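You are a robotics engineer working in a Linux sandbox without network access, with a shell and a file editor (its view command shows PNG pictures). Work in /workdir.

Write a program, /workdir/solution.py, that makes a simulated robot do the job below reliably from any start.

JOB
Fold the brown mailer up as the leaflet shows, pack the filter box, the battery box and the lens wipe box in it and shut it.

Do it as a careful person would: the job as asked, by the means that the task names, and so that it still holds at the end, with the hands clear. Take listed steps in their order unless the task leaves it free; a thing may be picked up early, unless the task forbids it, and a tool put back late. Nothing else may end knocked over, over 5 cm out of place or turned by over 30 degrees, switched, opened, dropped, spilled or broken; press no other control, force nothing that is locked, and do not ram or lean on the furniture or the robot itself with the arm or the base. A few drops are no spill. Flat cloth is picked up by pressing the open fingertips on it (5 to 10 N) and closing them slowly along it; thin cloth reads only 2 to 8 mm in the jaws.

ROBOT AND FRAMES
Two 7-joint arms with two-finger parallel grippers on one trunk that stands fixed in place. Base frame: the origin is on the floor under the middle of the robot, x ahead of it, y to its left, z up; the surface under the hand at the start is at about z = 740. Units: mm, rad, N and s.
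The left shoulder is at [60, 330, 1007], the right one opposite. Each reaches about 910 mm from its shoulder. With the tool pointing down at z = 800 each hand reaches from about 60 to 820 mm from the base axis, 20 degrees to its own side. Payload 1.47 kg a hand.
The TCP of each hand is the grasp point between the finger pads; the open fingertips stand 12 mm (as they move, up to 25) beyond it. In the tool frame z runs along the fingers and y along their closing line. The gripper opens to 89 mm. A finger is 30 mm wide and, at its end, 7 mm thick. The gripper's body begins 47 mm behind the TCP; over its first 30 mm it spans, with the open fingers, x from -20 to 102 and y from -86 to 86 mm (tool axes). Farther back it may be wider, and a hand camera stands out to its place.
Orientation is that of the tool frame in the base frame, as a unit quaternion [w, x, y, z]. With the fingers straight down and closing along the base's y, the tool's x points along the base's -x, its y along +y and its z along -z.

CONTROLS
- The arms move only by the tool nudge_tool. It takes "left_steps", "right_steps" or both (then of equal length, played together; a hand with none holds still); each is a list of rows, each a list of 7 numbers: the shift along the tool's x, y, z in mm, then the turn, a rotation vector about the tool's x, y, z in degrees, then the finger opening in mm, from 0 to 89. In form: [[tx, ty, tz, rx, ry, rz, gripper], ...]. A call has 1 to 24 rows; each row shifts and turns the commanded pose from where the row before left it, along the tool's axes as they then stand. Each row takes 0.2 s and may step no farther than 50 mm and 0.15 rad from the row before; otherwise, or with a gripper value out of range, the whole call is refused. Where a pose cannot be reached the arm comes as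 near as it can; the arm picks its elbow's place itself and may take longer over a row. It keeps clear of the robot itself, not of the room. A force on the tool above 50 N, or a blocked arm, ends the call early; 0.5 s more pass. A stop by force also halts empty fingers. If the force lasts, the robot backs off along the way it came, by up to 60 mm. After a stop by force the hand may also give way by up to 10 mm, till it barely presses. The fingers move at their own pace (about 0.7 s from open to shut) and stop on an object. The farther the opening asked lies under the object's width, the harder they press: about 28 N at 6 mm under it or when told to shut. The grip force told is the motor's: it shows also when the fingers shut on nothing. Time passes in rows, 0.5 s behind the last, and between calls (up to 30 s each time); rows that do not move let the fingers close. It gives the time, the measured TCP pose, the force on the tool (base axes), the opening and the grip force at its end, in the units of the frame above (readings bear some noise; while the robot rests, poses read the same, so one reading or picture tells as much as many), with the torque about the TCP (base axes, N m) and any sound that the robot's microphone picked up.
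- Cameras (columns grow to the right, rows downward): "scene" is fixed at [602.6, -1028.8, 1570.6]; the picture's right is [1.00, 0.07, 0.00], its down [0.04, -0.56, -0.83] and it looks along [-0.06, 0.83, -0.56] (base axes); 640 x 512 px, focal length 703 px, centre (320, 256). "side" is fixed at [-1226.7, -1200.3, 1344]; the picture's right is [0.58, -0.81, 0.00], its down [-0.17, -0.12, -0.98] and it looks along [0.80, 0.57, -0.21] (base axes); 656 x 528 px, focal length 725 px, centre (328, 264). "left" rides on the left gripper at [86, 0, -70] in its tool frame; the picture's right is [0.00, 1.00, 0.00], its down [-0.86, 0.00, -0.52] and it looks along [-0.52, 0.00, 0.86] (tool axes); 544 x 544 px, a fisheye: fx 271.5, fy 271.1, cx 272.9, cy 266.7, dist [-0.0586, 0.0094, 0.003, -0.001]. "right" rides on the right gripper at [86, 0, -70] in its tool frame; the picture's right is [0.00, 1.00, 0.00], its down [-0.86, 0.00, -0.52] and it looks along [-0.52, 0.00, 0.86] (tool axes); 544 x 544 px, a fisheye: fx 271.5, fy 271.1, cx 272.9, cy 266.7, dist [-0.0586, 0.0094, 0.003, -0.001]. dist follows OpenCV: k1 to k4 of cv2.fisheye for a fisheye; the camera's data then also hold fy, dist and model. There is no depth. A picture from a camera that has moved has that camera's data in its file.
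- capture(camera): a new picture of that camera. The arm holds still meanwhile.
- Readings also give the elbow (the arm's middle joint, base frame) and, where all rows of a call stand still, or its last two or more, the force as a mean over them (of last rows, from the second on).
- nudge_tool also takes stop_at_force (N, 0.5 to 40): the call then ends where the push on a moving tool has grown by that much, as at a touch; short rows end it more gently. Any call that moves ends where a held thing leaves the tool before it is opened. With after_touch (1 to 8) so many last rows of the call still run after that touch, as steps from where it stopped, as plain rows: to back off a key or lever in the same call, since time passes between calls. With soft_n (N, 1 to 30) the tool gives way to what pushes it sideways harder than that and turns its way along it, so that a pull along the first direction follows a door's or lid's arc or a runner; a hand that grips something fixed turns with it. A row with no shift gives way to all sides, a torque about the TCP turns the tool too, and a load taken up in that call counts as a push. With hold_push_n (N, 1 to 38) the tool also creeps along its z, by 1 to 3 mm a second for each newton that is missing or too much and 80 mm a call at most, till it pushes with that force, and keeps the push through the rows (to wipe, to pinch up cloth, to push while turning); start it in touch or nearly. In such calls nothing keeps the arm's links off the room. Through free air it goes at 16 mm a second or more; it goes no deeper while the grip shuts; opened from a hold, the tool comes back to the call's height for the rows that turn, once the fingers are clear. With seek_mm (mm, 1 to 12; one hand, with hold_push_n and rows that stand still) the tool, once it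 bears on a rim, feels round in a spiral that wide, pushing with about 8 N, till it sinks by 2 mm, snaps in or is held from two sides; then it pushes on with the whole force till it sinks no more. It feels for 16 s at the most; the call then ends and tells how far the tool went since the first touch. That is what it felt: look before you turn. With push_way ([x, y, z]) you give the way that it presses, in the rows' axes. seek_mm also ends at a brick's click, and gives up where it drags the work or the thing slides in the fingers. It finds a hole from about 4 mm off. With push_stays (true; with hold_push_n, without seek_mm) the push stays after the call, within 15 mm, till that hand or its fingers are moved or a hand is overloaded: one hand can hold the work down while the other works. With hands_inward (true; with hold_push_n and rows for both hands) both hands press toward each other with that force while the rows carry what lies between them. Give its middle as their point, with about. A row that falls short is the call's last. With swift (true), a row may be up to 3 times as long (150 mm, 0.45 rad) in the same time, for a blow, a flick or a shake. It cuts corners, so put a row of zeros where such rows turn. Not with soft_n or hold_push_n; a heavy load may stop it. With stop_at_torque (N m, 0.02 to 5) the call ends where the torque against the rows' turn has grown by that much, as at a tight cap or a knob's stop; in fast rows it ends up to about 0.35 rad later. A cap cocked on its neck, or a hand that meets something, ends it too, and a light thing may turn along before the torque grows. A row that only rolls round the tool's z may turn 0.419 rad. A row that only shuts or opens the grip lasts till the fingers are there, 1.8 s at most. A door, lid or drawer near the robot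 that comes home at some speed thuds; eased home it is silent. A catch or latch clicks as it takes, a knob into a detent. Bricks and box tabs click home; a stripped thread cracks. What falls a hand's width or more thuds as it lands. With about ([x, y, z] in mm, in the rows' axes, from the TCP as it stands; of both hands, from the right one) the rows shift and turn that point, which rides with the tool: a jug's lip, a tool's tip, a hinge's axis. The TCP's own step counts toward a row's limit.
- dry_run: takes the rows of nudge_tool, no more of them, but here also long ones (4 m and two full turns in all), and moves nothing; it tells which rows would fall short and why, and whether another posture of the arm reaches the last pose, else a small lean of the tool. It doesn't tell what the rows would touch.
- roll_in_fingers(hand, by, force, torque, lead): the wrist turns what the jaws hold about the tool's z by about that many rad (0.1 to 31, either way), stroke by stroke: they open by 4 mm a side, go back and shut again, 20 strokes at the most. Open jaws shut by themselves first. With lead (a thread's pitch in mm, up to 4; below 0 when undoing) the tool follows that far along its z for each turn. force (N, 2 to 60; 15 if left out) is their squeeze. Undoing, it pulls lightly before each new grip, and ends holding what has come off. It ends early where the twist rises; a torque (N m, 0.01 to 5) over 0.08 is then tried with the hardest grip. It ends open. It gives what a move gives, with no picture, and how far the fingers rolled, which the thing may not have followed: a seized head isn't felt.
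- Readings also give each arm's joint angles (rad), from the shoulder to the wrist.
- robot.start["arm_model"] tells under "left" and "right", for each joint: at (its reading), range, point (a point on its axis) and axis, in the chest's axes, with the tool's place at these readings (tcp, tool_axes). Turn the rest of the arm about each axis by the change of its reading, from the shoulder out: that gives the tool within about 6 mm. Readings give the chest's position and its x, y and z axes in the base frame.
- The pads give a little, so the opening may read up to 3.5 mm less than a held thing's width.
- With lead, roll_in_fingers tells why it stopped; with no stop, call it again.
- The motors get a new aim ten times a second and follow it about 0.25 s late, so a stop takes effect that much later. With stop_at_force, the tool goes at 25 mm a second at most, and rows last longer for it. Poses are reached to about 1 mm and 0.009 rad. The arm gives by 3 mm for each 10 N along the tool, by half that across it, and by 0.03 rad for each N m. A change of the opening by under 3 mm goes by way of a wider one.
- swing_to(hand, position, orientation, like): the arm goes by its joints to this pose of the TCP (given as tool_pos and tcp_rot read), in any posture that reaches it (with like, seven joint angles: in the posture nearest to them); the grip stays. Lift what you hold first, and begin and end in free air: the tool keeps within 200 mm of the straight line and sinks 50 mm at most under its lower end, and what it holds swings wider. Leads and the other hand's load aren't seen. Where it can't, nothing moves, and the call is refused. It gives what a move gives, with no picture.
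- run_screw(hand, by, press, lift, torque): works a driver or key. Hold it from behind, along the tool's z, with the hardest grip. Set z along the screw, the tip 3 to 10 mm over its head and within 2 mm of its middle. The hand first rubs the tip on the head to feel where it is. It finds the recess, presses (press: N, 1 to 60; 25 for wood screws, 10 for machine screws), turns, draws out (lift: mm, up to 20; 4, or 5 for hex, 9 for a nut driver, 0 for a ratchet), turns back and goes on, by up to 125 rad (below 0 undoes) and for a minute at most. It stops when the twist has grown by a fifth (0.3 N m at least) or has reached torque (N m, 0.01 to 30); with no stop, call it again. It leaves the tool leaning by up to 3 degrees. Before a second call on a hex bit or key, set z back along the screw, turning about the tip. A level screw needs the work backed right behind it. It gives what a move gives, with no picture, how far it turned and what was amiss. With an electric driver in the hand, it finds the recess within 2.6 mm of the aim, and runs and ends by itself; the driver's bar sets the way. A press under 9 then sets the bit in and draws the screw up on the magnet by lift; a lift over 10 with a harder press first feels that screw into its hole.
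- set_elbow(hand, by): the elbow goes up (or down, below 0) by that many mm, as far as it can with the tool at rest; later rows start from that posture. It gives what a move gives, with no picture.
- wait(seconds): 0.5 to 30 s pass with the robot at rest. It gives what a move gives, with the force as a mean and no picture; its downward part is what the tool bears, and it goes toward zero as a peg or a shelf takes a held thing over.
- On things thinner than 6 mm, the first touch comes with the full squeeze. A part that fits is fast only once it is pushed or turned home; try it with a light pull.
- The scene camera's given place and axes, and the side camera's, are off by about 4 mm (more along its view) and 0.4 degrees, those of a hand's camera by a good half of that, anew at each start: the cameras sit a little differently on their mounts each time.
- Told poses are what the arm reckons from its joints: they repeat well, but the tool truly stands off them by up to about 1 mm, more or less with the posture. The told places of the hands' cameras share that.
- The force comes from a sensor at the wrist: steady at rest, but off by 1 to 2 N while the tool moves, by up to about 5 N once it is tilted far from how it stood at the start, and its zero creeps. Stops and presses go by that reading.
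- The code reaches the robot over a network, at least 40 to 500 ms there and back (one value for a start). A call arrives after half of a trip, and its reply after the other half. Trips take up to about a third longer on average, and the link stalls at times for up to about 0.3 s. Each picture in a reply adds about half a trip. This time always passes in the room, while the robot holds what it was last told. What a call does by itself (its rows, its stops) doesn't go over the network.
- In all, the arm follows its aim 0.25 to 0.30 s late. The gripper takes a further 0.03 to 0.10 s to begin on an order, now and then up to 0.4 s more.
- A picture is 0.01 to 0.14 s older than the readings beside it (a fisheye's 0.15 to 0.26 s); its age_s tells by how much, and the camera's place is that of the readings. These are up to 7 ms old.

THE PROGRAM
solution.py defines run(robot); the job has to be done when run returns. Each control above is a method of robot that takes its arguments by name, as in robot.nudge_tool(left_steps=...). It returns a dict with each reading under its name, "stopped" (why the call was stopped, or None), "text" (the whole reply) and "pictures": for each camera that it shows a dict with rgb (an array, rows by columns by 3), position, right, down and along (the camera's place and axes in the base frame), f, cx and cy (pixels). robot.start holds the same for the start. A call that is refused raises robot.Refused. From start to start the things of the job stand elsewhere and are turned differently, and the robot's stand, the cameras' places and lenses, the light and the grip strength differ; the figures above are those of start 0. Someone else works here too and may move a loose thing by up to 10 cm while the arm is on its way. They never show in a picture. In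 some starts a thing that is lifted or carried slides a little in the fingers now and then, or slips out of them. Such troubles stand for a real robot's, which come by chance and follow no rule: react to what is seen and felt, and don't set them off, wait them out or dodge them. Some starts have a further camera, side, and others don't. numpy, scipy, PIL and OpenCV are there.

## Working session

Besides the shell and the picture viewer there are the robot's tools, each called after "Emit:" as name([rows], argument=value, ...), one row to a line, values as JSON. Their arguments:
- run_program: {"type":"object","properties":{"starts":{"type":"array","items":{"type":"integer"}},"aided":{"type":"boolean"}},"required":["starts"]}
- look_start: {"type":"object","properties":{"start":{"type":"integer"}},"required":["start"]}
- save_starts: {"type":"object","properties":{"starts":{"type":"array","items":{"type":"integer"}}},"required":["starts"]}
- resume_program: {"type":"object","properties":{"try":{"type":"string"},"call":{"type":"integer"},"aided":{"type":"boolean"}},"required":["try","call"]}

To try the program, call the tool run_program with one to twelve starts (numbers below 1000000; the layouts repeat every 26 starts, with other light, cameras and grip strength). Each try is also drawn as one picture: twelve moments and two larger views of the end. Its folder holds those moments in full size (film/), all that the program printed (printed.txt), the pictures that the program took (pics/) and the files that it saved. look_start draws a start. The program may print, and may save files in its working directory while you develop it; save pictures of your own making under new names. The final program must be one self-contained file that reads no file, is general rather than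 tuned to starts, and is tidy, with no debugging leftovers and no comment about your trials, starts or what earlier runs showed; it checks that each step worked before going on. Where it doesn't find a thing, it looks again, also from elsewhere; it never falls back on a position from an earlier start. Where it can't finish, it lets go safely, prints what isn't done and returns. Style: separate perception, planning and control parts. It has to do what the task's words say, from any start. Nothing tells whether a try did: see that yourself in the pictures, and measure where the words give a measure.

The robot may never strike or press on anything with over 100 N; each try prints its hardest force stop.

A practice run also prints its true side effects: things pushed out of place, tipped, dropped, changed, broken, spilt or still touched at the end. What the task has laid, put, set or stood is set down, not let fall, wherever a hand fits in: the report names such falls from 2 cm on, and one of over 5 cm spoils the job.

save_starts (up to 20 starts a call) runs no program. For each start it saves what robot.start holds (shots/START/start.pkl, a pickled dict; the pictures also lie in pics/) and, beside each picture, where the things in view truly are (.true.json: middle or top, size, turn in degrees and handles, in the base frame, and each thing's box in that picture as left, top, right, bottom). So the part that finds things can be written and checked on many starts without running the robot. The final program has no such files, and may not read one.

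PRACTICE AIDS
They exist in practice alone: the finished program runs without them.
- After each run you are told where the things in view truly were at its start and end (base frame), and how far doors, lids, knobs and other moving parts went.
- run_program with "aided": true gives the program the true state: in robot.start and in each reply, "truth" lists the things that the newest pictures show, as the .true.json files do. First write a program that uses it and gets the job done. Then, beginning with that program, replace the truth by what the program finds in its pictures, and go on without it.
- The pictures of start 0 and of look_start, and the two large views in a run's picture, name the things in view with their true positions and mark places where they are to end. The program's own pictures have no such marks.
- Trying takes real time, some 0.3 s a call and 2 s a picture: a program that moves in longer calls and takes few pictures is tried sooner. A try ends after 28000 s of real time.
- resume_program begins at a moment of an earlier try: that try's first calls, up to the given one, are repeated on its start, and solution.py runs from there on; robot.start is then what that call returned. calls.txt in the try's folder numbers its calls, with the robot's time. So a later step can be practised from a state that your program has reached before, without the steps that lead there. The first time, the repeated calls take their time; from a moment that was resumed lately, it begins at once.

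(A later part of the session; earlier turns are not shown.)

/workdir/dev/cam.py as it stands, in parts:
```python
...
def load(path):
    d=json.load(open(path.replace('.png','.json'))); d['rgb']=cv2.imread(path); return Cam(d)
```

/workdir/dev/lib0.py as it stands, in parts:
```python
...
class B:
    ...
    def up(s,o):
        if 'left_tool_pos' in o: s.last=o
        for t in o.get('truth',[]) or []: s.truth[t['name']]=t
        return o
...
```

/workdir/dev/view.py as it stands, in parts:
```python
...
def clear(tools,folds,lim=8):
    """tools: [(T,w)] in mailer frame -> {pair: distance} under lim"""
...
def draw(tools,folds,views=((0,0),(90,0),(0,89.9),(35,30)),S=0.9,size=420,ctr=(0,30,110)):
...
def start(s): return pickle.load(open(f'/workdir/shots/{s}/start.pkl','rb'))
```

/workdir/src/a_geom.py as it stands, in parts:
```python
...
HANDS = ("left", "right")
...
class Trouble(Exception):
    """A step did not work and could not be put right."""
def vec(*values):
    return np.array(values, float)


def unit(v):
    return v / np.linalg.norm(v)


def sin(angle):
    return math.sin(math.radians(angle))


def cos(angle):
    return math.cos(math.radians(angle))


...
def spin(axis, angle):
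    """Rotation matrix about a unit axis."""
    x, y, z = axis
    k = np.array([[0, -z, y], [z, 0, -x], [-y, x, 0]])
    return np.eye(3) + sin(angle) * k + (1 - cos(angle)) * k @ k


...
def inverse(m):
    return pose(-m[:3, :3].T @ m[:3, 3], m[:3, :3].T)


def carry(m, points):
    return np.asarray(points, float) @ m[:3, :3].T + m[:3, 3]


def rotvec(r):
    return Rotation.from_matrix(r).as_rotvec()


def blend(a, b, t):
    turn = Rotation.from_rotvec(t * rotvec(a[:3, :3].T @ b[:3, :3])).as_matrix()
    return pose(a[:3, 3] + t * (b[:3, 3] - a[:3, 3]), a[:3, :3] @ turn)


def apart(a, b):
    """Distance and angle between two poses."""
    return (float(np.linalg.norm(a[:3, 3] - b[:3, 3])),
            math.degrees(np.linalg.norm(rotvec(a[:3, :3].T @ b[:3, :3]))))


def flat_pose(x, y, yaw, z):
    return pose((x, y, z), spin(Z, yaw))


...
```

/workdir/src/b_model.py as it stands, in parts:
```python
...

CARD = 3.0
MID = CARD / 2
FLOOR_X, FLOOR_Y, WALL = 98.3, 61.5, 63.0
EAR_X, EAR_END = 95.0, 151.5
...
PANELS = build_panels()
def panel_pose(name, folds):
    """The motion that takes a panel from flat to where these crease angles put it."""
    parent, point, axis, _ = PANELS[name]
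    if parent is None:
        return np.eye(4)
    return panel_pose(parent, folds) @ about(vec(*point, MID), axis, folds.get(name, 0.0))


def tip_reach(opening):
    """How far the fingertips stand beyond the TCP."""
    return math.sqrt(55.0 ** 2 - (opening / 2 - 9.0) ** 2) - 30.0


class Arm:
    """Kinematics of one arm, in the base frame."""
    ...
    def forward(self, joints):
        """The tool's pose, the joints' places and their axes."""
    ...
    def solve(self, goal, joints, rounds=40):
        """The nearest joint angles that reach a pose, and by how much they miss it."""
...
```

```bash
cd /workdir; cat dev/lib0.py dev/e1.py dev/cam.py dev/view.py dev/mont.py dev/last.sh
```

```text
import numpy as np, pickle, json, math, os, sys
from scipy.spatial.transform import Rotation as Rot
np.set_printoptions(suppress=True, precision=1, linewidth=160)
def q2R(q): return Rot.from_quat([q[1],q[2],q[3],q[0]]).as_matrix()
def R2q(R):
    q=Rot.from_matrix(R).as_quat(); return [float(q[3]),float(q[0]),float(q[1]),float(q[2])]
def rx(d): return Rot.from_euler('x',d,degrees=True).as_matrix()
def ry(d): return Rot.from_euler('y',d,degrees=True).as_matrix()
def rz(d): return Rot.from_euler('z',d,degrees=True).as_matrix()
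DOWN=np.diag([-1.,1,-1])
def V(*a): return np.array(a,float)
class B:
    def __init__(s,robot):
        s.r=robot; s.last=robot.start; s.g={h:min(89,robot.start[h+'_width']) for h in('left','right')}; s.truth={}; s.n=0; s.up(robot.start)
    def up(s,o):
        if 'left_tool_pos' in o: s.last=o
        for t in o.get('truth',[]) or []: s.truth[t['name']]=t
        return o
    def pose(s,h): return np.array(s.last[h+'_tool_pos'],float),q2R(s.last[h+'_tcp_rot'])
    def F(s,h): return np.array(s.last[h+'_force'],float)
    def rows(s,h,way,step=40,turn=8,n=None):
        p,R=s.pose(h); out=[]
        for w in way:
            p1=p if w[0] is None else np.array(w[0],float); R1=R if w[1] is None else w[1]
            if len(w)>2 and w[2] is not None: s.g[h]=float(w[2])
            rv=Rot.from_matrix(R.T@R1).as_rotvec()
            k=max(1,int(np.ceil(max(np.linalg.norm(p1-p)/step,np.degrees(np.linalg.norm(rv))/turn))))
            dp=(p1-p)/k; dR=Rot.from_rotvec(rv/k).as_matrix()
            for i in range(k):
                out.append([*map(float,R.T@dp),*map(float,np.degrees(rv/k)),s.g[h]]); R=R@dR
            p=p1
        return out
    def go(s,h,way,step=40,turn=8,**kw):
        rows=s.rows(h,way,step,turn)
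        for i in range(0,len(rows),24):
            o=s.up(s.r.nudge_tool(**{h+'_steps':rows[i:i+24]},**kw))
            if o['stopped']: print('STOP',o['stopped'][:75]); break
        return o
    def cap(s,c):
        o=s.up(s.r.capture(camera=c)); return o['pictures'][c]
    def say(s,h,tag=''):
        print(tag,h,s.last['time'],s.pose(h)[0],'F',s.F(h),'w',s.last[h+'_width'])
def tipz(w):
    dy=w/2-9.0
    return math.sqrt(55**2-dy*dy)-30.0
def ang(b):
    ab={'left':'L','right':'R','front':'f','back':'b','inner':'in','outer':'out','wall':'','lid':'lid','tuck':'tuck','flap':'','ear':'e','wing':'w','top':'top'}
    o=[]
    for t in b.last.get('truth',[]):
        if 'now' in t and abs(t['now'])>0.5: o.append(''.join(ab[x] for x in t['name'].split()[2:])+'=%.0f'%t['now'])
        if t['name']=='brown mailer': o.append('M%s y%.0f t%.0f'%(np.array(t['centre']).astype(int),t['yaw'],t['tilt']))
    return ' '.join(sorted(o))
class C(B):
    """keeps track of the commanded pose"""
    def __init__(s,robot):
        super().__init__(robot); s.cmd={h:B.pose(s,h) for h in ('left','right')}
    def sync(s,h): s.cmd[h]=B.pose(s,h)
    def rows(s,h,way,step=40,turn=8):
        p,R=s.cmd[h]; out=[]
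        for w in way:
            p1=p if w[0] is None else np.array(w[0],float); R1=R if w[1] is None else w[1]
            if len(w)>2 and w[2] is not None: s.g[h]=float(w[2])
            rv=Rot.from_matrix(R.T@R1).as_rotvec()
            k=max(1,int(np.ceil(max(np.linalg.norm(p1-p)/step,np.degrees(np.linalg.norm(rv))/turn))))
            dp=(p1-p)/k; dR=Rot.from_rotvec(rv/k).as_matrix()
            for i in range(k):
                out.append([*map(float,R.T@dp),*map(float,np.degrees(rv/k)),s.g[h]]); R=R@dR
            p=p1
        s.cmd[h]=(p,R)
        return out
    def go(s,h,way,step=40,turn=8,**kw):
        o=super().go(h,way,step,turn,**kw)
        if o['stopped'] or kw: s.sync(h)
        return o
def a1(b,n):
    for t in b.last.get('truth',[]):
        if t['name']=='brown mailer '+n: return t['now']
def run(robot):
    b=C(robot)
    O=V(519.3,-2.6,740); RM=rz(-87.8)
    W=lambda x,y,z: O+RM@V(x,y,z)
    D=rz(2.2)@DOWN
    DL=RM@rx(-25)@RM.T@rz(90)@D
    b.go('left',[(W(0,55,150),rz(90)@D,0),(W(0,55,33),DL,0)])
    b.go('left',[(W(0,55,15),DL,0)],step=2,stop_at_force=3)
    b.up(robot.nudge_tool(left_steps=[[0,0,0,0,0,0,0]]*5,hold_push_n=20,push_stays=True)); b.say('left')
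    R=RM@rx(8)@RM.T@rz(-90)@D
    G=40; off=V(0,-G/2,tipz(G))
    print(RM.T@R)
    T=lambda y,z: W(30,y,z)-R@off
    tip=lambda: RM.T@(b.pose('right')[0]+b.pose('right')[1]@off-O)
    b.go('right',[(T(-132,100),R,G),(T(-132,8),R,G)])
    b.go('right',[(T(-132,-4),R,G)],step=2,stop_at_force=3)
    z0=tip()[2]; print(z0)
    b.cap('right')
    def st(y,z,step=3):
        b.go('right',[(T(y,z0+z),R,G)],step=step); print((round(y),round(z)),tip()[1:],(RM.T@b.F('right'))[1:],a1(b,'front wall'))
    def arc(a,r,step=10): st(-61.5-r*math.cos(math.radians(a)),r*math.sin(math.radians(a)),step)
    st(-132,-.7); st(-119,-.7)
    for a in (5,15,30,45): arc(a,57,4)
    if a1(b,'front wall')<20: return
    def rel():
        b.up(robot.wait(seconds=0.5)); f=(RM.T@b.F('right'))[1:]
        st(-135,55,25); b.up(robot.wait(seconds=0.5)); print('   rest',a1(b,'front wall'),f-(RM.T@b.F('right'))[1:])
    arc(60,54); arc(75,50); rel()
    st(-130,20,25); arc(70,45); arc(90,45); rel()
    st(-125,25,25); arc(90,45); arc(110,45); rel()
    b.up(robot.wait(seconds=20)); print('   rest',a1(b,'front wall'))
    arc(90,45); arc(125,45); rel()
    arc(90,45); arc(125,45); b.up(robot.wait(seconds=10)); rel()
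    arc(90,45); arc(120,45); arc(145,45); arc(120,45); rel()
    b.cap('scene')
    st(-135,80,25); st(-35,80,25)
    st(-55,80,25); st(-62,45,10)
    for y in (-100,-120,-135,-145,-150): st(y,45-max(0,-y-120),10)
    st(-150,100,20); print('   rest',a1(b,'front wall'),ang(b))
    b.cap('scene')
import numpy as np, cv2, json
class Cam:
    def __init__(s,d):
        s.p=np.array(d['position'],float); s.R=np.array([d['right'],d['down'],d['along']],float)
        s.f=d['f']; s.fy=d.get('fy',s.f); s.cx=d['cx']; s.cy=d['cy']; s.k=np.array(d['dist']) if d.get('model')=='fisheye' else None
        s.rgb=d.get('rgb')
    def proj(s,P):
        q=(np.asarray(P,float)-s.p)@s.R.T
        if s.k is None: x=q[...,0]/q[...,2]; y=q[...,1]/q[...,2]
        else:
            r=np.hypot(q[...,0],q[...,1])+1e-9; t=np.arctan2(r,q[...,2]); t2=t*t
            td=t*(1+t2*(s.k[0]+t2*(s.k[1]+t2*(s.k[2]+t2*s.k[3])))); x=q[...,0]*td/r; y=q[...,1]*td/r
        return np.stack([s.f*x+s.cx,s.fy*y+s.cy],-1)
    def ray(s,uv):
        uv=np.asarray(uv,float); x=(uv[...,0]-s.cx)/s.f; y=(uv[...,1]-s.cy)/s.fy
        if s.k is None: d=np.stack([x,y,np.ones_like(x)],-1)
        else:
            td=np.hypot(x,y)+1e-9; t=td.copy()
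            for _ in range(8):
                t2=t*t; t=td/(1+t2*(s.k[0]+t2*(s.k[1]+t2*(s.k[2]+t2*s.k[3]))))
            d=np.stack([x/td*np.sin(t),y/td*np.sin(t),np.cos(t)],-1)
        d=d@s.R; return d/np.linalg.norm(d,axis=-1,keepdims=True)
    def warp(s,P):
        uv=s.proj(P).astype(np.float32); return cv2.remap(s.rgb,uv[...,0],uv[...,1],cv2.INTER_CUBIC)
def load(path):
    d=json.load(open(path.replace('.png','.json'))); d['rgb']=cv2.imread(path); return Cam(d)
"""offline clearance model and drawing"""
import sys,pickle; sys.path.insert(0,'/workdir/dev')
exec(open('/workdir/src/a_geom.py').read()+open('/workdir/src/b_model.py').read())
np.set_printoptions(suppress=True,precision=1,linewidth=170)
from scipy.spatial import ConvexHull, cKDTree
def boxp(x0,x1,y0,y1,z0,z1): return np.array([[x,y,z] for x in(x0,x1) for y in(y0,y1) for z in(z0,z1)],float)
def grip_parts(w):
    t=tip_reach(w); P={}
    for s in(-1,1):
        h=w/2
        P['fin%d'%s]=np.vstack([boxp(-15,15,h,h+7,t-1,t),boxp(-16,16,h,h+10,t-38,t-37)])*[1,s,1]
        P['kn%d'%s]=np.vstack([boxp(-16,16,h+2,h+18,t-40,t-38),boxp(-14,14,h+10,h+33,t-67,t-56)])*[1,s,1]
        P['lk%d'%s]=np.vstack([boxp(-8,8,h+20,h+33+8*w/89,t-67,t-60),boxp(-8,8,30,45+20*w/89,-95,-85)])*[1,s,1]
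    P['body']=np.vstack([boxp(-20,28,-42,42,-48,-47),boxp(-30,34,-50,50,-90,-89),boxp(-37,37,-38,38,-150,-149)])
    P['cam']=np.array([[x,y,z] for x,z in((76,-76),(102,-61),(114,-85),(88,-100)) for y in(-16,16)],float)
    P['arm']=np.array([[x,y,z] for x,z in((38,-115),(38,-126),(86,-98),(82,-88)) for y in(-8,8)],float)
    P['box']=boxp(-58,-30,-17,17,-120,-77)
    P['wrist']=np.array([[42*cos(a),42*sin(a),z] for a in range(0,360,45) for z in(-150,-290)])
    return P
_c={}
def hull_pts(V,d=4):
    H=ConvexHull(V); out=[]
    for s in H.simplices:
        a,b,c=V[s]; n=int(max(np.linalg.norm(a-b),np.linalg.norm(a-c),np.linalg.norm(b-c))/d)+1
        i,j=np.meshgrid(np.arange(n+1),np.arange(n+1)); m=i+j<=n
        out.append(a+(b-a)*(i[m]/n)[:,None]+(c-a)*(j[m]/n)[:,None])
    o=np.vstack(out); return o[np.unique((o/d*1.3).round(),axis=0,return_index=True)[1]]
def grip_cloud(w):
    k=round(w/2)
    if k not in _c:
        P=grip_parts(2*k); L=[(n,hull_pts(v,2.5 if n[:3]=='fin' else 5)) for n,v in P.items()]
        _c[k]=(np.vstack([p for n,p in L]),np.array([n for n,p in L for _ in p]))
    return _c[k]
_p={}
def panel_pts(n):
    if n not in _p:
        o=np.array(PANELS[n][3],np.float32); lo,hi=o.min(0),o.max(0)
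        G=[(x,y,MID) for x in np.linspace(lo[0],hi[0],int((hi[0]-lo[0])/3)+2) for y in np.linspace(lo[1],hi[1],int((hi[1]-lo[1])/3)+2) if cv2.pointPolygonTest(o,(float(x),float(y)),True)>-0.5]
        _p[n]=np.array(G)
    return _p[n]
def clear(tools,folds,lim=8):
    """tools: [(T,w)] in mailer frame -> {pair: distance} under lim"""
    res={}; C=[]
    for i,(T,w) in enumerate(tools):
        p,l=grip_cloud(w); q=carry(T,p); C.append((q,l)); tr=cKDTree(q)
        for part in set(l):
            z=q[l==part,2].min()
            if z<lim and part[:3]!='fin': res[f'{i}{part}-table']=z
        for n in PANELS:
            d,j=tr.query(carry(panel_pose(n,folds),panel_pts(n)),distance_upper_bound=lim+1.5)
            m=np.isfinite(d)
            for dd,jj in zip(d[m],j[m]):
                k=f'{i}{l[jj]}-{n}'; res[k]=min(res.get(k,99),dd-1.5)
    if len(C)==2:
        d,j=cKDTree(C[0][0]).query(C[1][0]); k=d.argmin()
        if d[k]<40: res[f'HH {C[0][1][j[k]]}-{C[1][1][k]}']=d[k]
    return res
def draw(tools,folds,views=((0,0),(90,0),(0,89.9),(35,30)),S=0.9,size=420,ctr=(0,30,110)):
    F=[]
    for n in PANELS:
        o=np.array(PANELS[n][3],float); F.append((carry(panel_pose(n,folds),np.c_[o,np.full(len(o),MID)]),(90,140,190),1))
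    for i,(T,w) in enumerate(tools):
        for n,v in grip_parts(w).items():
            q=carry(T,v)
            for s in ConvexHull(v).simplices: F.append((q[s],((200,120,120),(120,190,120))[i] if n in('body','wrist') else (90,90,90),0))
    ims=[]
    for az,el in views:
        R=spin(X,el)@spin(Z,-az); im=np.full((size,size,3),255,np.uint8)
        G=[((q-ctr)@R.T,c,e) for q,c,e in F]
        if el==0: cv2.line(im,(0,int(size/2+ctr[2]*S)),(size,int(size/2+ctr[2]*S)),(0,0,0))
        for q,c,e in sorted(G,key=lambda g:-g[0][:,1].mean()):
            n=np.cross(q[1]-q[0],q[2]-q[0]); sh=0.65+0.35*abs(n@unit(vec(.3,-.8,.5)))/(np.linalg.norm(n)+1e-9)
            uv=(np.c_[q[:,0],-q[:,2]]*S+size/2).astype(np.int32); cv2.fillPoly(im,[uv],tuple(x*sh for x in c))
        for q,c,e in G:
            if e: cv2.polylines(im,[(np.c_[q[:,0],-q[:,2]]*S+size/2).astype(np.int32)],True,(0,0,160),1)
        ims.append(im)
    return np.hstack(ims)
def start(s): return pickle.load(open(f'/workdir/shots/{s}/start.pkl','rb'))
import sys, cv2, numpy as np
def mont(files, cols, out, scale=1.0, labels=None):
    ims=[cv2.imread(f) if isinstance(f,str) else f for f in files]
    h=max(i.shape[0] for i in ims); w=max(i.shape[1] for i in ims)
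    rows=(len(ims)+cols-1)//cols
    M=np.zeros((rows*h,cols*w,3),np.uint8)
    for k,i in enumerate(ims):
        i=i.copy()
        if labels: cv2.putText(i,str(labels[k]),(5,25),0,0.8,(0,255,255),2)
        M[k//cols*h:k//cols*h+i.shape[0],k%cols*w:k%cols*w+i.shape[1]]=i
    if scale!=1: M=cv2.resize(M,None,fx=scale,fy=scale,interpolation=cv2.INTER_AREA if scale<1 else cv2.INTER_CUBIC)
    cv2.imwrite(out,M)
if __name__=='__main__':
    mont(sys.argv[4:],int(sys.argv[2]),sys.argv[1],float(sys.argv[3]))
#!/bin/bash
d=$(ls -d /workdir/runs/* | tail -1); echo $d; cat $d/printed.txt
```

View /workdir/start0/pics/000_scene.png

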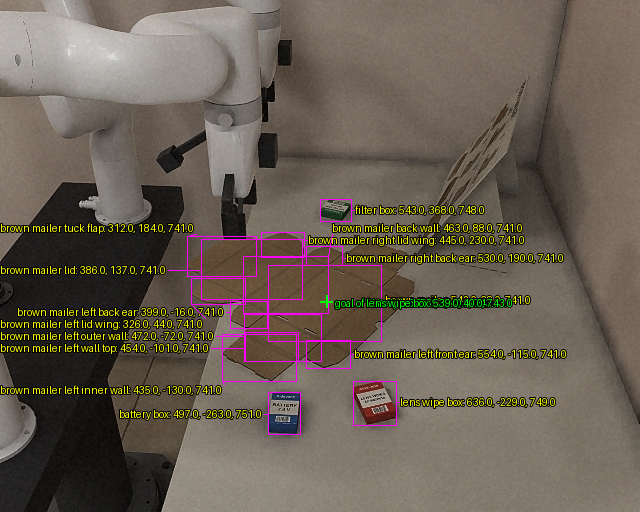

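```bash
cd /workdir; ls pics shots/8 shots/8/pics runs/012_start8 runs/012_start8/pics; cat shots/8/pics/*scene*.true.json | head -c 3000
```

```text
pics:

runs/012_start8:
calls.txt
film
film.png
pics
printed.txt
solution.py

runs/012_start8/pics:
000_left.json
000_left.png
000_right.json
000_right.png
000_scene.json
000_scene.png
000_side.json
000_side.png
008_right.json
008_right.png
061_scene.json
061_scene.png
074_scene.json
074_scene.png

shots/8:
pics
start.pkl

shots/8/pics:
000_left.json
000_left.png
000_left.true.json
000_right.json
000_right.png
000_right.true.json
000_scene.json
000_scene.png
000_scene.true.json
000_side.json
000_side.png
000_side.true.json
{"time_s": 0.0, "things": [{"name": "brown mailer", "centre": [519.0, -3.0, 741.0], "size": [196.0, 123.0, 3.0], "yaw": -88.0, "tilt": 0, "foot_top_z": [740.0, 743.0], "box": [236, 232, 336, 329]}, {"name": "filter box", "centre": [422.0, 283.0, 748.0], "size": [54.0, 54.0, 17.0], "yaw": 164.0, "tilt": 0, "foot_top_z": [740.0, 757.0], "box": [296, 153, 329, 181]}, {"name": "brown mailer inside", "top": [523.0, -2.0, 743.0], "size": [152.0, 96.0], "yaw": -88.0}, {"name": "battery box", "centre": [412.0, -294.0, 751.0], "size": [44.0, 64.0, 22.0], "yaw": -157.0, "tilt": 0, "foot_top_z": [740.0, 762.0], "box": [133, 354, 170, 395]}, {"name": "lens wipe box", "centre": [686.0, -254.0, 749.0], "size": [48.0, 68.0, 18.0], "yaw": 56.0, "tilt": 0, "foot_top_z": [740.0, 758.0], "box": [276, 402, 320, 454]}, {"name": "brown mailer right inner wall", "centre": [526.0, -202.0, 741.0], "handles": [[527.0, -225.0, 741.0]], "moves": "turns", "axis": [-1.0, -0.04, 0.0], "pivot": [525.0, -171.0, 741.0], "now": 0.0, "shut_open": [90.0, 0.0], "box": [201, 334, 272, 389]}, {"name": "brown mailer right wall top", "centre": [525.0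, -167.0, 741.0], "moves": "turns", "axis": [-1.0, -0.04, 0.0], "pivot": [525.0, -164.0, 741.0], "now": 0.0, "shut_open": [90.0, 0.0], "box": [218, 332, 274, 360]}, {"name": "brown mailer right front ear", "centre": [432.0, -128.0, 741.0], "handles": [[437.0, -150.0, 741.0]], "moves": "turns", "axis": [-1.0, -0.04, 0.0], "pivot": [429.0, -101.0, 741.0], "now": -0.0, "shut_open": [90.0, 0.0], "box": [200, 291, 235, 326]}, {"name": "brown mailer right outer wall", "centre": [524.0, -133.0, 741.0], "moves": "turns", "axis": [-1.0, -0.04, 0.0], "pivot": [523.0, -101.0, 741.0], "now": 0.0, "shut_open": [90.0, 0.0], "box": [217, 304, 292, 359]}, {"name": "brown mailer right back ear", "centre": [615.0, -122.0, 741.0], "handles": [[612.0, -144.0, 741.0]], "moves": "turns", "axis": [-1.0, -0.04, 0.0], "pivot": [616.0, -94.0, 741.0], "now": 0.0, "shut_open": [90.0, 0.0], "box": [280, 329, 321, 364]}, {"name": "brown mailer left front ear", "centre": [423.0, 116.0, 741.0], "handles": [[426.0, 139.0, 741.0]], "moves": "turns", "axis": [1.0, 0.04, 0.0], "pivot": [422.0, 89.0, 741.0], "now": -0.0, "shut_open": [90.0, 0.0], "box": [258, 207, 293, 232]}, {"name": "brown mailer front wall", "centre": [426.0, -6.0, 741.0], "moves": "turns", "axis": [-0.04, 1.0, 0.0], "pivot": [458.0, -5.0, 741.0], "now": 0.0, "shut_open": [90.0, 0.0], "box": [209, 222, 283, 303]}, {"name": "brown mailer left outer wall", "centre": [515.0, 127.0, 741.0], "moves": "turns", "axis": [1.0, 0.04, 0.0], "pivot": [516.0, 96.0, 741.0], "now": 0.0, "shut_open": [90.0, 0.0], "box": [283, 211, 349, 252]}, {"name": "brown mailer left wall top", "centre": [513.0, 162.0, 741.0], "moves": "turns", "axis": [1.0, 0.04, 0.0], "pivot": [513.0, 159.0, 741.0], "now": 0.0, "shut_open": [90.0, 0.0], "box": [299, 209, 348, 230]},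 {"name": "brown mailer left inner wall", "centre": [512.0, 196.0, 741.0
```

```bash
cd /workdir; cat > /tmp/t.py <<'E'
exec(open('/workdir/dev/view.py').read())
s=start(8)
for h in HANDS:
    a=Arm(s,h); print(h); np.set_printoptions(precision=2)
    print(np.c_[a.zero,a.low,a.high]); print(np.c_[a.points,a.axes]); print(a.tool)
for k in range(26):
    s=start(k); t=json.load(open(f'shots/{k}/pics/000_scene.true.json'))['things'] if 0 else None
    print(k,s['left_joint angles'],s['left_elbow'],s['right_joint angles'],s['right_elbow'],s['chest position'])
E
python3 /tmp/t.py
```

```text
left
[[ 0.74 -3.05  3.05]
 [-0.26 -2.02  2.06]
 [-0.08 -3.05  3.05]
 [ 2.01 -0.05  3.16]
 [-0.02 -3.05  3.05]
 [ 1.38 -1.66  3.11]
 [-2.48 -3.05  3.05]]
[[  59.87  330.02 1007.      0.      0.     -1.  ]
 [  59.87  330.02 1007.      0.67    0.74    0.  ]
 [   4.75  379.9  1290.4     0.19   -0.17   -0.97]
 [  45.06  348.92 1303.7     0.61    0.79   -0.02]
 [ 322.35  133.83 1315.7    -0.77    0.61    0.19]
 [ 322.35  133.83 1315.7     0.62    0.79   -0.  ]
 [ 381.97   86.95 1218.6     0.      0.      1.  ]]
[[  -1.      0.     -0.    381.77]
 [   0.      1.      0.     86.95]
 [   0.     -0.     -1.   1068.8 ]
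 [   0.      0.      0.      1.  ]]
right
[[ 1.57 -3.05  3.05]
 [-0.63 -2.02  2.06]
 [-1.11 -3.05  3.05]
 [ 2.13 -0.05  3.16]
 [-0.57 -3.05  3.05]
 [ 1.37 -1.66  3.11]
 [-2.46 -3.05  3.05]]
[[  60.13 -329.98 1007.      0.      0.      1.  ]
 [  60.13 -329.98 1007.     -1.      0.      0.  ]
 [  60.   -503.38 1243.2    -0.     -0.59    0.81]
 [ 106.89 -484.36 1257.1    -0.45    0.72    0.53]
 [ 403.32 -296.14 1251.9     0.76    0.62   -0.2 ]
 [ 403.32 -296.14 1251.9    -0.63    0.77    0.  ]
 [ 462.2  -247.82 1155.     -0.      0.     -1.  ]]
[[  -1.     -0.     -0.    462.2 ]
 [  -0.      1.      0.   -247.42]
 [   0.      0.     -1.   1005.2 ]
 [   0.      0.      0.      1.  ]]
0 [0.654, -0.386, -0.272, 2.138, -0.103, 1.377, -2.719] [18.1, 379.9, 1297.1] [1.477, -0.442, -0.876, 2.051, -0.34, 1.396, -2.428] [90.9, -428.2, 1286.1] [-0.1, -0.1, 1006.9]
1 [0.679, -0.302, -0.253, 2.061, -0.077, 1.375, -2.69] [38.0, 365.1, 1302.0] [0.164, -0.038, 0.061, 2.058, 0.002, 1.121, -2.915] [100.0, -319.9, 1301.9] [0.0, 0.0, 1007.1]
2 [0.684, -0.284, -0.25, 2.046, -0.07, 1.372, -2.683] [42.0, 360.9, 1302.9] [1.403, -0.578, -0.838, 2.169, -0.426, 1.401, -2.409] [77.0, -465.1, 1272.0] [0.1, 0.1, 1007.2]
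3 [0.435, 0.099, 0.234, 1.772, -0.024, 1.274, -2.47] [127.1, 285.0, 1294.0] [-1.182, -0.483, 0.623, 2.068, 0.276, 1.48, 2.501] [50.9, -227.2, 1286.0] [-0.1, 0.1, 1007.1]
4 [0.501, -0.01, 0.073, 1.948, 0.0, 1.203, -2.567] [101.1, 303.1, 1301.2] [1.508, -0.838, -0.939, 2.129, -0.642, 1.587, -2.388] [90.1, -528.9, 1226.1] [-0.0, -0.1, 1007.2]
5 [0.677, -0.318, -0.265, 2.159, -0.087, 1.292, -2.693] [35.0, 367.9, 1300.7] [1.358, -0.635, -0.766, 2.098, -0.424, 1.536, -2.426] [65.1, -478.1, 1265.0] [0.1, -0.2, 1006.8]
6 [0.065, 0.038, 0.216, 1.93, -0.009, 1.173, -2.857] [121.7, 315.0, 1298.1] [1.351, -0.649, -0.792, 2.187, -0.447, 1.456, -2.416] [64.0, -482.1, 1263.1] [-0.1, 0.1, 1007.0]
7 [0.075, 0.136, 0.426, 1.848, -0.061, 1.169, -2.62] [144.9, 301.9, 1291.0] [-1.154, -0.674, 0.981, 2.248, 0.56, 1.349, 2.714] [35.1, -166.2, 1254.0] [-0.1, -0.1, 1007.0]
8 [0.735, -0.257, -0.077, 2.014, -0.019, 1.384, -2.478] [45.2, 349.1, 1303.9] [1.569, -0.634, -1.105, 2.129, -0.567, 1.367, -2.459] [107.0, -483.9, 1257.2] [0.0, -0.0, 1007.0]
9 [0.073, 0.042, 0.25, 1.974, -0.01, 1.127, -2.813] [122.1, 312.7, 1297.9] [1.452, -0.449, -1.278, 2.051, -0.452, 1.26, -2.791] [97.0, -449.0, 1278.1] [-0.1, 0.2, 1007.1]
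10 [0.665, -0.353, -0.269, 2.129, -0.094, 1.354, -2.707] [26.1, 374.1, 1299.0] [1.384, -0.588, -0.805, 2.128, -0.415, 1.457, -2.421] [73.0, -466.7, 1271.0] [0.2, -0.1, 1007.0]
11 [0.426, 0.103, 0.248, 1.679, -0.026, 1.363, -2.466] [128.0, 284.9, 1293.1] [-1.611, -0.473, 1.37, 2.059, 0.496, 1.227, 2.698] [116.0, -208.1, 1273.0] [-0.3, 0.0, 1006.9]
12 [0.698, -0.182, -0.223, 2.11, -0.044, 1.21, -2.648] [65.0, 340.8, 1303.9] [1.381, -0.625, -0.775, 2.075, -0.422, 1.545, -2.423] [68.9, -474.7, 1266.9] [0.0, 0.1, 1007.1]
13 [0.239, 0.244, 0.438, 1.682, -0.112, 1.239, -2.438] [168.0, 280.8, 1280.0] [-1.412, -0.52, 1.192, 2.159, 0.511, 1.236, 2.688] [88.3, -194.9, 1270.9] [0.1, -0.1, 1006.9]
14 [0.906, -0.414, -0.737, 2.105, -0.281, 1.36, -2.869] [37.0, 417.1, 1291.1] [0.757, -0.239, -0.087, 2.032, -0.021, 1.349, -2.463] [50.0, -345.9, 1304.1] [-0.1, 0.1, 1007.0]
15 [0.658, -0.375, -0.272, 2.145, -0.099, 1.36, -2.716] [21.0, 378.0, 1297.9] [-0.25, 0.145, -0.513, 1.723, 0.075, 1.29, 2.363] [138.9, -376.9, 1290.1] [0.1, -0.0, 1007.1]
16 [0.777, -0.316, -0.138, 2.082, -0.044, 1.37, -2.489] [35.1, 364.0, 1302.1] [1.407, -0.445, -1.14, 2.159, -0.431, 1.213, -2.677] [90.0, -443.1, 1281.0] [-0.1, 0.0, 1007.0]
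17 [0.693, -0.251, -0.246, 2.096, -0.063, 1.292, -2.67] [50.1, 355.1, 1302.8] [1.388, -0.59, -0.81, 2.128, -0.414, 1.456, -2.417] [72.8, -468.1, 1271.0] [-0.1, 0.1, 1006.8]
18 [0.635, -0.433, -0.276, 2.147, -0.113, 1.414, -2.738] [5.9, 386.9, 1293.9] [1.431, -0.454, -0.862, 2.119, -0.349, 1.346, -2.438] [86.0, -432.1, 1285.1] [0.1, 0.0, 1007.1]
19 [0.557, -0.112, -0.045, 1.991, -0.005, 1.264, -2.627] [76.9, 321.8, 1304.1] [1.36, -0.232, -0.988, 2.143, -0.213, 1.134, -2.669] [95.2, -377.9, 1299.0] [-0.0, 0.1, 1007.0]
20 [1.061, -0.377, -0.38, 2.061, -0.138, 1.435, -2.417] [46.0, 394.0, 1297.0] [1.456, -0.328, -0.864, 1.998, -0.253, 1.367, -2.471] [93.0, -396.0, 1294.6] [-0.1, 0.1, 1007.0]
21 [1.134, -0.538, -0.932, 2.121, -0.431, 1.381, -2.779] [46.1, 459.2, 1275.1] [0.642, -0.154, 0.065, 1.922, 0.01, 1.375, -2.438] [64.0, -323.0, 1305.1] [0.0, -0.2, 1006.9]
22 [0.689, -0.264, -0.25, 2.115, -0.066, 1.283, -2.674] [47.1, 357.2, 1303.1] [1.374, -0.593, -0.782, 2.087, -0.407, 1.508, -2.429] [69.9, -467.8, 1271.0] [-0.1, -0.2, 1007.0]
23 [0.588, -0.332, -0.297, 2.21, -0.101, 1.25, -2.801] [28.1, 369.2, 1300.2] [1.443, -0.482, -0.836, 2.026, -0.354, 1.459, -2.433] [86.1, -439.0, 1283.0] [0.1, 0.0, 1007.0]
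24 [0.613, -0.49, -0.283, 2.187, -0.133, 1.429, -2.761] [-8.0, 396.1, 1289.0] [1.051, -0.438, -0.387, 2.108, -0.162, 1.445, -2.424] [36.9, -410.0, 1293.0] [-0.2, -0.0, 1007.0]
25 [0.182, -0.01, 0.103, 1.997, 0.002, 1.155, -2.857] [107.0, 316.1, 1301.0] [1.311, -0.187, -0.899, 2.131, -0.161, 1.133, -2.658] [94.1, -362.0, 1301.2] [0.0, -0.1, 1006.9]
```

```bash
cd /workdir; cat > src/e_control.py <<'E'
# ---------------------------------------------------------------------------
# Control
# ---------------------------------------------------------------------------

class Body:
    """The two arms: their readings, and moves given as tool poses in the base frame."""

    def __init__(self, robot):
        self.robot = robot
        self.reading = robot.start
        self.arms = {hand: Arm(robot.start, hand) for hand in HANDS}
        self.aim = {hand: self.pose(hand) for hand in HANDS}
        self.opening = {hand: min(OPEN, self.width(hand)) for hand in HANDS}

    def pose(self, hand):
        w, x, y, z = self.reading[hand + "_tcp_rot"]
        return pose(self.reading[hand + "_tool_pos"], Rotation.from_quat([x, y, z, w]).as_matrix())

    def force(self, hand):
        return np.array(self.reading[hand + "_force"], float)

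    def torque(self, hand):
        return np.array(self.reading[hand + "_torque"], float)

    def width(self, hand):
        return float(self.reading[hand + "_width"])

    def joints(self, hand):
        return np.array(self.reading[hand + "_joint angles"], float)

    def picture(self, camera):
        return Camera(self.robot.capture(camera=camera)["pictures"][camera])

    def wait(self, seconds=0.5):
        self.reading = self.robot.wait(seconds=seconds)

    def rows(self, paths, step, turn):
        """Cuts the paths (hand: [(pose, opening), ...]) into rows that are played together."""
        rows = {hand: [] for hand in paths}
        for stops in zip(*paths.values()):
            gaps = [apart(self.aim[hand], goal) for hand, (goal, _) in zip(paths, stops)]
            count = max(1, math.ceil(max(max(d / step, a / turn) for d, a in gaps) - 1e-6))
            for hand, (goal, opening) in zip(paths, stops):
                begin = self.aim[hand]
                if opening is not None:
                    self.opening[hand] = float(min(OPEN, max(0.0, opening)))
                for i in range(1, count + 1):
                    now = blend(begin, goal, i / count)
                    change = inverse(self.aim[hand]) @ now
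                    rows[hand].append([*map(float, change[:3, 3]),
                                       *map(float, np.degrees(rotvec(change[:3, :3]))), self.opening[hand]])
                    self.aim[hand] = now
        return rows

    def move(self, paths, step=40.0, turn=8.0, **options):
        """Plays the paths. Returns why the move was stopped, or None."""
        rows = self.rows(paths, step, turn)
        count = len(next(iter(rows.values())))
        size = math.ceil(count / math.ceil(count / 24))
        for first in range(0, count, size):
            steps = {hand + "_steps": rows[hand][first:first + size] for hand in rows}
            self.reading = self.robot.nudge_tool(**steps, **options)
            if self.reading["stopped"]:
                break
        if self.reading["stopped"] or "hold_push_n" in options:
            for hand in paths:
                self.aim[hand] = self.pose(hand)
        return self.reading["stopped"]

    def go(self, hand, path, **options):
        """A move of one hand that is not meant to be stopped."""
        self.together({hand: path}, **options)

    def together(self, paths, **options):
        stopped = self.move(paths, **options)
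        if stopped:
            raise Trouble(f"a move was stopped: {stopped}")

    def touch(self, hand, goal, force=3.0, step=2.0):
        """Moves toward a pose until the hand feels something. Tells whether it did."""
        return bool(self.move({hand: [(goal, None)]}, step=step, stop_at_force=force))

    def grip(self, hand, opening):
        self.go(hand, [(self.aim[hand], opening)])

    def bear_down(self, hand, force, way):
        """Presses along a direction of the base frame and keeps the push up."""
        self.move({hand: [(self.aim[hand], None)] * 5}, hold_push_n=force, push_stays=True,
                  push_way=[float(v) for v in self.aim[hand][:3, :3].T @ way])

    def swing(self, hand, goal, joints):
        x, y, z, w = Rotation.from_matrix(goal[:3, :3]).as_quat()
        self.reading = self.robot.swing_to(hand=hand, position=[float(v) for v in goal[:3, 3]],
                                           orientation=[float(v) for v in (w, x, y, z)],
                                           like=[float(v) for v in joints])
        self.aim[hand] = self.pose(hand)
        if self.reading["stopped"]:
            raise Trouble(f"a swing was stopped: {self.reading['stopped']}")


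E
cat > /tmp/t.py <<'E'
exec(open('/workdir/dev/view.py').read())
import time
s=start(8)
A={h:Arm(s,h) for h in HANDS}
t=time.time()
for i in range(200): A['left'].forward(A['left'].zero+0.1)
print((time.time()-t)/200)
t=time.time()
for i in range(200): rotvec(spin(X,20))
print((time.time()-t)/200)
E
python3 /tmp/t.py
```

```text
0.00011309266090393067
4.0864944458007814e-05
```

```bash
cd /workdir; python3 - <<'E'
s=open('src/b_model.py').read()
s=s.replace("CARD = 3.0\n","OPEN = 89.0\nCARD = 3.0\n")
open('src/b_model.py','w').write(s)
E
cat > src/c_see.py <<'E'
# ---------------------------------------------------------------------------
# Perception
# ---------------------------------------------------------------------------

class Camera:
    """One picture with its lens and its place."""

    def __init__(self, picture):
        self.rgb = picture["rgb"]
        self.place = np.array(picture["position"], float)
        self.axes = np.array([picture["right"], picture["down"], picture["along"]], float)
        self.focal = vec(picture["f"], picture.get("fy", picture["f"]))
        self.centre = vec(picture["cx"], picture["cy"])
        self.bend = picture["dist"] if picture.get("model") == "fisheye" else None


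E
cat > src/d_plan.py <<'E'
# ---------------------------------------------------------------------------
# Planning
# ---------------------------------------------------------------------------
# A path is a list of (tool pose, opening). Paths for the mailer are in the mailer's frame.

CRUISE = 330.0
ELBOW_LIMIT = 385.0


def tool_pose(tip, back, camera, opening=0.0):
    """The tool with the middle between its fingertips at tip and its body toward back."""
    z = -unit(back)
    x = unit(camera - z * (camera @ z))
    return pose(tip - z * tip_reach(opening), np.column_stack([x, np.cross(z, x), z]))


def shifted(m, shift):
    return pose(m[:3, 3] + shift, m[:3, :3])


def drawn_back(m, distance):
    return shifted(m, -distance * m[:3, 2])


def upright(m, height):
    """The pose over this one at that height, with the tool pointing down."""
    axis = np.cross(m[:3, 2], -Z)
    lean = math.degrees(math.atan2(np.linalg.norm(axis), -m[2, 2]))
    turn = spin(unit(axis), lean) if lean > 1e-3 else np.eye(3)
    return pose((m[0, 3], m[1, 3], height), turn @ m[:3, :3])


def steps_along(poses, step=60.0, turn=15.0):
    dense = [poses[0]]
    for goal in poses[1:]:
        begin = dense[-1]
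        distance, angle = apart(begin, goal)
        count = round(max(distance / step, angle / turn))
        dense += [blend(begin, goal, i / count) for i in range(1, count + 1)]
    return dense


def strain(arm, joints, poses):
    """How badly an arm that starts at these joint angles would follow the poses."""
    worst = 0.0
    for goal in poses:
        after, miss = arm.solve(goal, joints, 12)
        margin = np.minimum(after - arm.low, arm.high - after).min()
        outward = arm.forward(after)[1][2:, 1].max()
        worst = max(worst, miss + 10 * max(0.0, 0.25 - margin) + 0.05 * max(0.0, outward - ELBOW_LIMIT)
                    + 4 * max(0.0, np.abs(after - joints).max() - 0.4) + 0.1 * abs(after[2]))
        joints = after
    return worst


def best_posture(arm, poses):
    """Joint angles at the first pose from which the arm follows the rest best, and their strain."""
    poses, options = steps_along(poses), []
    for twist in (0.0, -0.5, 0.5, -1.0, 1.0):
        for roll in (-2.0, 0.0, 2.0):
            joints, miss = arm.solve(poses[0], [0.6 - twist, 0.0, twist, 1.8, 0.0, 1.3, roll])
            if miss < 1.0 and all(np.abs(joints - known).max() > 0.2 for _, known in options):
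                options.append((strain(arm, joints, poses), joints))
    if not options:
        return None, math.inf
    cost, joints = min(options, key=lambda option: option[0])
    return joints, cost


class Crease:
    """A crease seen along its axis: places and tool poses at a radius and an angle from it."""

    def __init__(self, name, folds=None, along=0.0):
        parent, point, axis, outline = PANELS[name]
        out = np.cross(Z, axis)
        self.reach = max((vec(*corner, 0) - vec(*point, 0)) @ out for corner in outline)
        m = panel_pose(parent, folds or {})
        self.point = carry(m, vec(*point, MID) + along * np.abs(axis))
        self.axis, self.out, self.up = (m[:3, :3] @ v for v in (axis, out, Z))

    def heading(self, angle):
        return cos(angle) * self.out + sin(angle) * self.up

    def at(self, radius, angle):
        return self.point + radius * self.heading(angle)

    def tool(self, tip, angle, camera, opening):
        return tool_pose(tip, self.heading(angle), camera, opening), opening

    def finger(self, tip, angle, camera, opening):
        """The tool with the pad of its outer finger ending at tip."""
        return self.tool(tip + self.heading(angle + 90) * opening / 2, angle, camera, opening)


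E
cat > dev/view.py.new <<'E'
E
rm dev/view.py.new
sed -i "s#exec(open('/workdir/src/a_geom.py').read()+open('/workdir/src/b_model.py').read())#exec(''.join(open('/workdir/src/'+f).read() for f in ('a_geom.py','b_model.py','c_see.py','d_plan.py')))#" dev/view.py
cat >> dev/view.py <<'E'
def show(res): return ' '.join(f'{k}:{v:.0f}' for k,v in sorted(res.items(),key=lambda x:x[1]))
S8=start(8); ARM={h:Arm(S8,h) for h in HANDS}; M8=flat_pose(519.3,-2.6,-87.8,740)
def feas(h,poses,M=M8,verbose=False):
    P=[M@p for p in poses]; P=[upright(P[0],740+CRUISE)]+P
    j,c=best_posture(ARM[h],P)
    if j is None: print(h,'no posture'); return
    np.set_printoptions(precision=2); J=[]; q=j
    for g in steps_along(P):
        q,m=ARM[h].solve(g,q); J.append(np.r_[q,m,ARM[h].forward(q)[1][2:,1].max()])
    J=np.array(J); print(h,'cost %.2f'%c,'min',J.min(0),'max',J.max(0))
    if verbose: print(J)
    np.set_printoptions(precision=1)
E
cat > /tmp/t.py <<'E'
exec(open('/workdir/dev/view.py').read())
import time
# front wall
c=Crease('front',along=35)
for cam in (X,-X):
    t=time.time()
    path=[c.finger(c.at(70,0),82,cam,40)[0],c.tool(c.at(43,90),90,cam,0)[0],c.tool(c.at(43,130),130,cam,0)[0]]
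    feas('right',path); print(time.time()-t)
# back ear
def earpose(phi,e,psi=32,d=36,h=32):
    G=tool_pose(vec(EAR_X+d,FLOOR_Y+h,MID),vec(cos(psi),sin(psi),0),Y,0)
    return panel_pose('right back ear',{'back':phi,'right back ear':e})@G
seq=[(0,90),(20,75),(45,55),(70,30),(95,0),(115,0),(130,0)]
for phi,e in seq:
    print(phi,e,show(clear([(earpose(phi,e),0)],{'back':phi,'right back ear':e,'front':67},15)))
feas('right',[earpose(0,90,0)]+[earpose(*s) for s in seq],verbose=True)
cv2.imwrite('dev/a.png',draw([(earpose(130,0),0)],{'back':130,'front':67}))
E
python3 /tmp/t.py
```

```text
right cost 0.19 min [  0.35  -0.11   0.06   1.1   -0.28   0.37   2.01   0.   -42.91] max [  0.64   0.99   0.19   2.41   0.14   1.69   2.49   0.19 -34.6 ]
0.1038818359375
right cost 0.19 min [  0.36  -0.11   0.04   1.1   -0.27   0.37  -1.14   0.   -42.87] max [  0.66   0.99   0.17   2.42   0.15   1.7   -0.66   0.16 -34.57]
0.08319211006164551
0 90 0fin1-right back ear:-1 0fin-1-right back ear:-1
20 75 0fin1-right back ear:-1 0fin-1-right back ear:-1
45 55 0fin-1-right back ear:-1 0fin1-right back ear:-1
70 30 0fin1-right back ear:-1 0fin-1-right back ear:-1
95 0 0fin-1-right back ear:-1 0fin1-right back ear:-1 0cam-right wing:9
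115 0 0fin1-right back ear:-1 0fin-1-right back ear:-1 0cam-right wing:9 0fin-1-right outer:13
130 0 0fin-1-right back ear:-1 0fin1-right back ear:-1 0cam-right wing:9 0fin-1-right outer:9 0body-right inner:12
right cost 392.14 min [   0.28    0.76   -1.21   -0.05    0.2     1.14   -1.9     0.   -146.43] max [  1.18   2.06   1.14   1.58   0.91   2.81   0.35 567.58  52.31]
[[   1.01    0.76   -1.19    1.04    0.7     1.72    0.03    0.13  -94.  ]
 [   1.13    0.78   -1.21    1.28    0.71    1.54   -0.02    0.    -93.96]
 [   1.18    0.82   -1.18    1.44    0.76    1.38   -0.06    0.15  -92.19]
 [   1.18    0.89   -1.12    1.53    0.83    1.25   -0.1     0.08  -88.96]
 [   1.16    0.98   -1.05    1.58    0.91    1.14   -0.14    0.06  -85.98]
 [   0.85    1.11   -0.92    1.11    0.84    1.56   -0.03    0.01  -91.32]
 [   0.33    1.38   -0.04    0.31    0.2     1.98    0.3    32.72 -101.59]
 [   0.29    1.72   -0.01   -0.05    0.24    2.13    0.29  116.94 -121.05]
 [   0.28    2.02    0.08   -0.05    0.33    2.51    0.35  354.01 -146.43]
 [   0.28    2.06    0.16   -0.05    0.41    2.59    0.26  401.04 -136.69]
 [   0.32    2.06    0.27   -0.05    0.49    2.63    0.13  425.73 -109.55]
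 [   0.37    2.06    0.4    -0.05    0.57    2.63   -0.14  444.28  -75.1 ]
 [   0.44    2.06    0.57   -0.05    0.64    2.65   -0.45  466.76  -33.38]
 [   0.47    2.06    0.68   -0.05    0.63    2.65   -0.75  466.48  -21.28]
 [   0.48    2.06    0.77   -0.05    0.6     2.66   -1.06  458.49  -17.03]
 [   0.47    2.06    0.85   -0.05    0.55    2.65   -1.37  442.5   -20.75]
 [   0.59    2.06    0.98   -0.05    0.55    2.75   -1.65  514.84   19.92]
 [   0.69    2.06    1.14   -0.05    0.58    2.81   -1.9   567.58   52.31]]
```

View /workdir/dev/a.png

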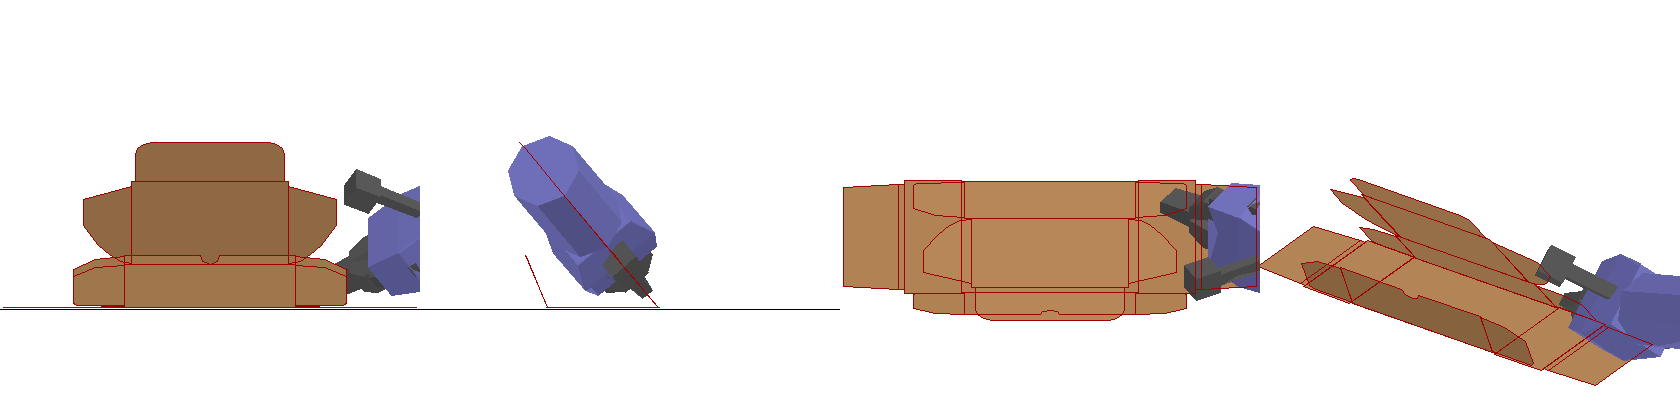

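```bash
cd /workdir; cat > /tmp/t.py <<'E'
exec(open('/workdir/dev/view.py').read())
def earpose(phi,e,psi=32,d=36,h=32):
    G=tool_pose(vec(EAR_X+d,FLOOR_Y+h,MID),vec(cos(psi),sin(psi),0),Y,0)
    return panel_pose('right back ear',{'back':phi,'right back ear':e})@G
def cost(h,poses,M):
    P=[M@p for p in poses]; P=[upright(P[0],740+CRUISE)]+P
    return best_posture(ARM[h],P)[1]
for psi in (20,26,32):
  print(psi,show(clear([(earpose(130,0,psi),0)],{'back':130},15)))
  for e0 in (45,60):
    seq=[(0,e0),(20,e0*.8),(45,e0*.6),(70,e0*.3),(95,0),(115,0),(130,0)]
    for x in (480,520):
        print(psi,e0,x,[round(cost('right',[earpose(0,90,0)]+[earpose(*s,psi) for s in seq],flat_pose(x,y,-90,740)),1) for y in (50,0,-50,-100,-150,-200)])
print('two stage')
seq=[(0,90,0),(30,80,0),(60,70,0),(29,46,0),(29,46,32),(50,30,32),(70,15,32),(95,0,32),(130,0,32)]
for s in seq: print(s,show(clear([(earpose(*s),0)],{'back':s[0],'right back ear':s[1],'front':67},15)))
for x in (480,520,560):
    print(x,[round(cost('right',[earpose(*s) for s in seq],flat_pose(x,y,-90,740)),1) for y in (50,0,-50,-100,-150,-200)])
E
python3 /tmp/t.py
```

```text
20 0fin1-right back ear:-1 0fin-1-right back ear:-1 0body-right inner:-0 0box-table:-0 0body-table:2 0kn-1-right inner:6 0fin-1-right outer:8 0kn-1-table:9 0kn-1-right top:12 0fin-1-right top:13 0box-right inner:13 0fin-1-right inner:14 0lk-1-table:15
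20 45 480 [np.float64(0.3), np.float64(0.3), np.float64(0.4), np.float64(0.4), np.float64(0.3), np.float64(0.3)]
20 45 520 [np.float64(0.2), np.float64(0.2), np.float64(0.4), np.float64(0.4), np.float64(0.4), np.float64(0.4)]
20 60 480 [np.float64(0.3), np.float64(0.4), np.float64(0.4), np.float64(0.3), np.float64(0.4), np.float64(0.4)]
20 60 520 [np.float64(0.3), np.float64(0.4), np.float64(0.4), np.float64(0.4), np.float64(0.4), np.float64(0.4)]
26 0fin-1-right back ear:-1 0fin1-right back ear:-1 0body-right inner:7 0fin-1-right outer:8 0box-table:9 0body-table:9 0kn-1-right inner:11 0kn-1-table:14 0fin-1-right top:15 0kn-1-right top:15
26 45 480 [np.float64(0.3), np.float64(0.3), np.float64(0.3), np.float64(0.3), np.float64(0.2), np.float64(0.3)]
26 45 520 [np.float64(0.4), np.float64(0.3), np.float64(0.3), np.float64(0.4), np.float64(0.4), np.float64(0.7)]
26 60 480 [np.float64(0.3), np.float64(0.3), np.float64(0.3), np.float64(0.4), np.float64(0.3), np.float64(0.3)]
26 60 520 [np.float64(0.3), np.float64(0.3), np.float64(0.3), np.float64(0.3), np.float64(0.4), np.float64(0.3)]
32 0fin-1-right back ear:-1 0fin1-right back ear:-1 0cam-right wing:9 0fin-1-right outer:9 0body-right inner:12
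32 45 480 [np.float64(0.3), np.float64(0.3), np.float64(0.4), np.float64(0.4), np.float64(0.4), np.float64(0.4)]
32 45 520 [np.float64(1.1), np.float64(1.2), np.float64(1.1), np.float64(1.3), np.float64(1.5), np.float64(9.9)]
32 60 480 [np.float64(0.3), np.float64(0.3), np.float64(0.4), np.float64(0.4), np.float64(0.3), np.float64(0.4)]
32 60 520 [np.float64(0.8), np.float64(0.3), np.float64(0.3), np.float64(0.4), np.float64(0.6), np.float64(1.1)]
two stage
(0, 90, 0) 0fin-1-right back ear:-1 0fin1-right back ear:-1
(30, 80, 0) 0fin1-right back ear:-1 0fin-1-right back ear:-1
(60, 70, 0) 0fin1-right back ear:-1 0fin-1-right back ear:-1 0box-right front ear:1
(29, 46, 0) 0fin-1-right back ear:-1 0fin1-right back ear:-1
(29, 46, 32) 0fin1-right back ear:-1 0fin-1-right back ear:-1
(50, 30, 32) 0fin1-right back ear:-1 0fin-1-right back ear:-1
(70, 15, 32) 0fin-1-right back ear:-1 0fin1-right back ear:-1 0cam-right wing:10
(95, 0, 32) 0fin-1-right back ear:-1 0fin1-right back ear:-1 0cam-right wing:9
(130, 0, 32) 0fin-1-right back ear:-1 0fin1-right back ear:-1 0cam-right wing:9 0fin-1-right outer:9 0body-right inner:12
480 [np.float64(1.2), np.float64(1.3), np.float64(1.1), np.float64(1.1), np.float64(1.0), np.float64(1.0)]
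520 [np.float64(1.8), np.float64(1.8), np.float64(1.3), np.float64(0.9), np.float64(1.6), np.float64(0.4)]
560 [inf, np.float64(2.6), np.float64(0.9), np.float64(1.1), np.float64(1.7), np.float64(0.4)]
```

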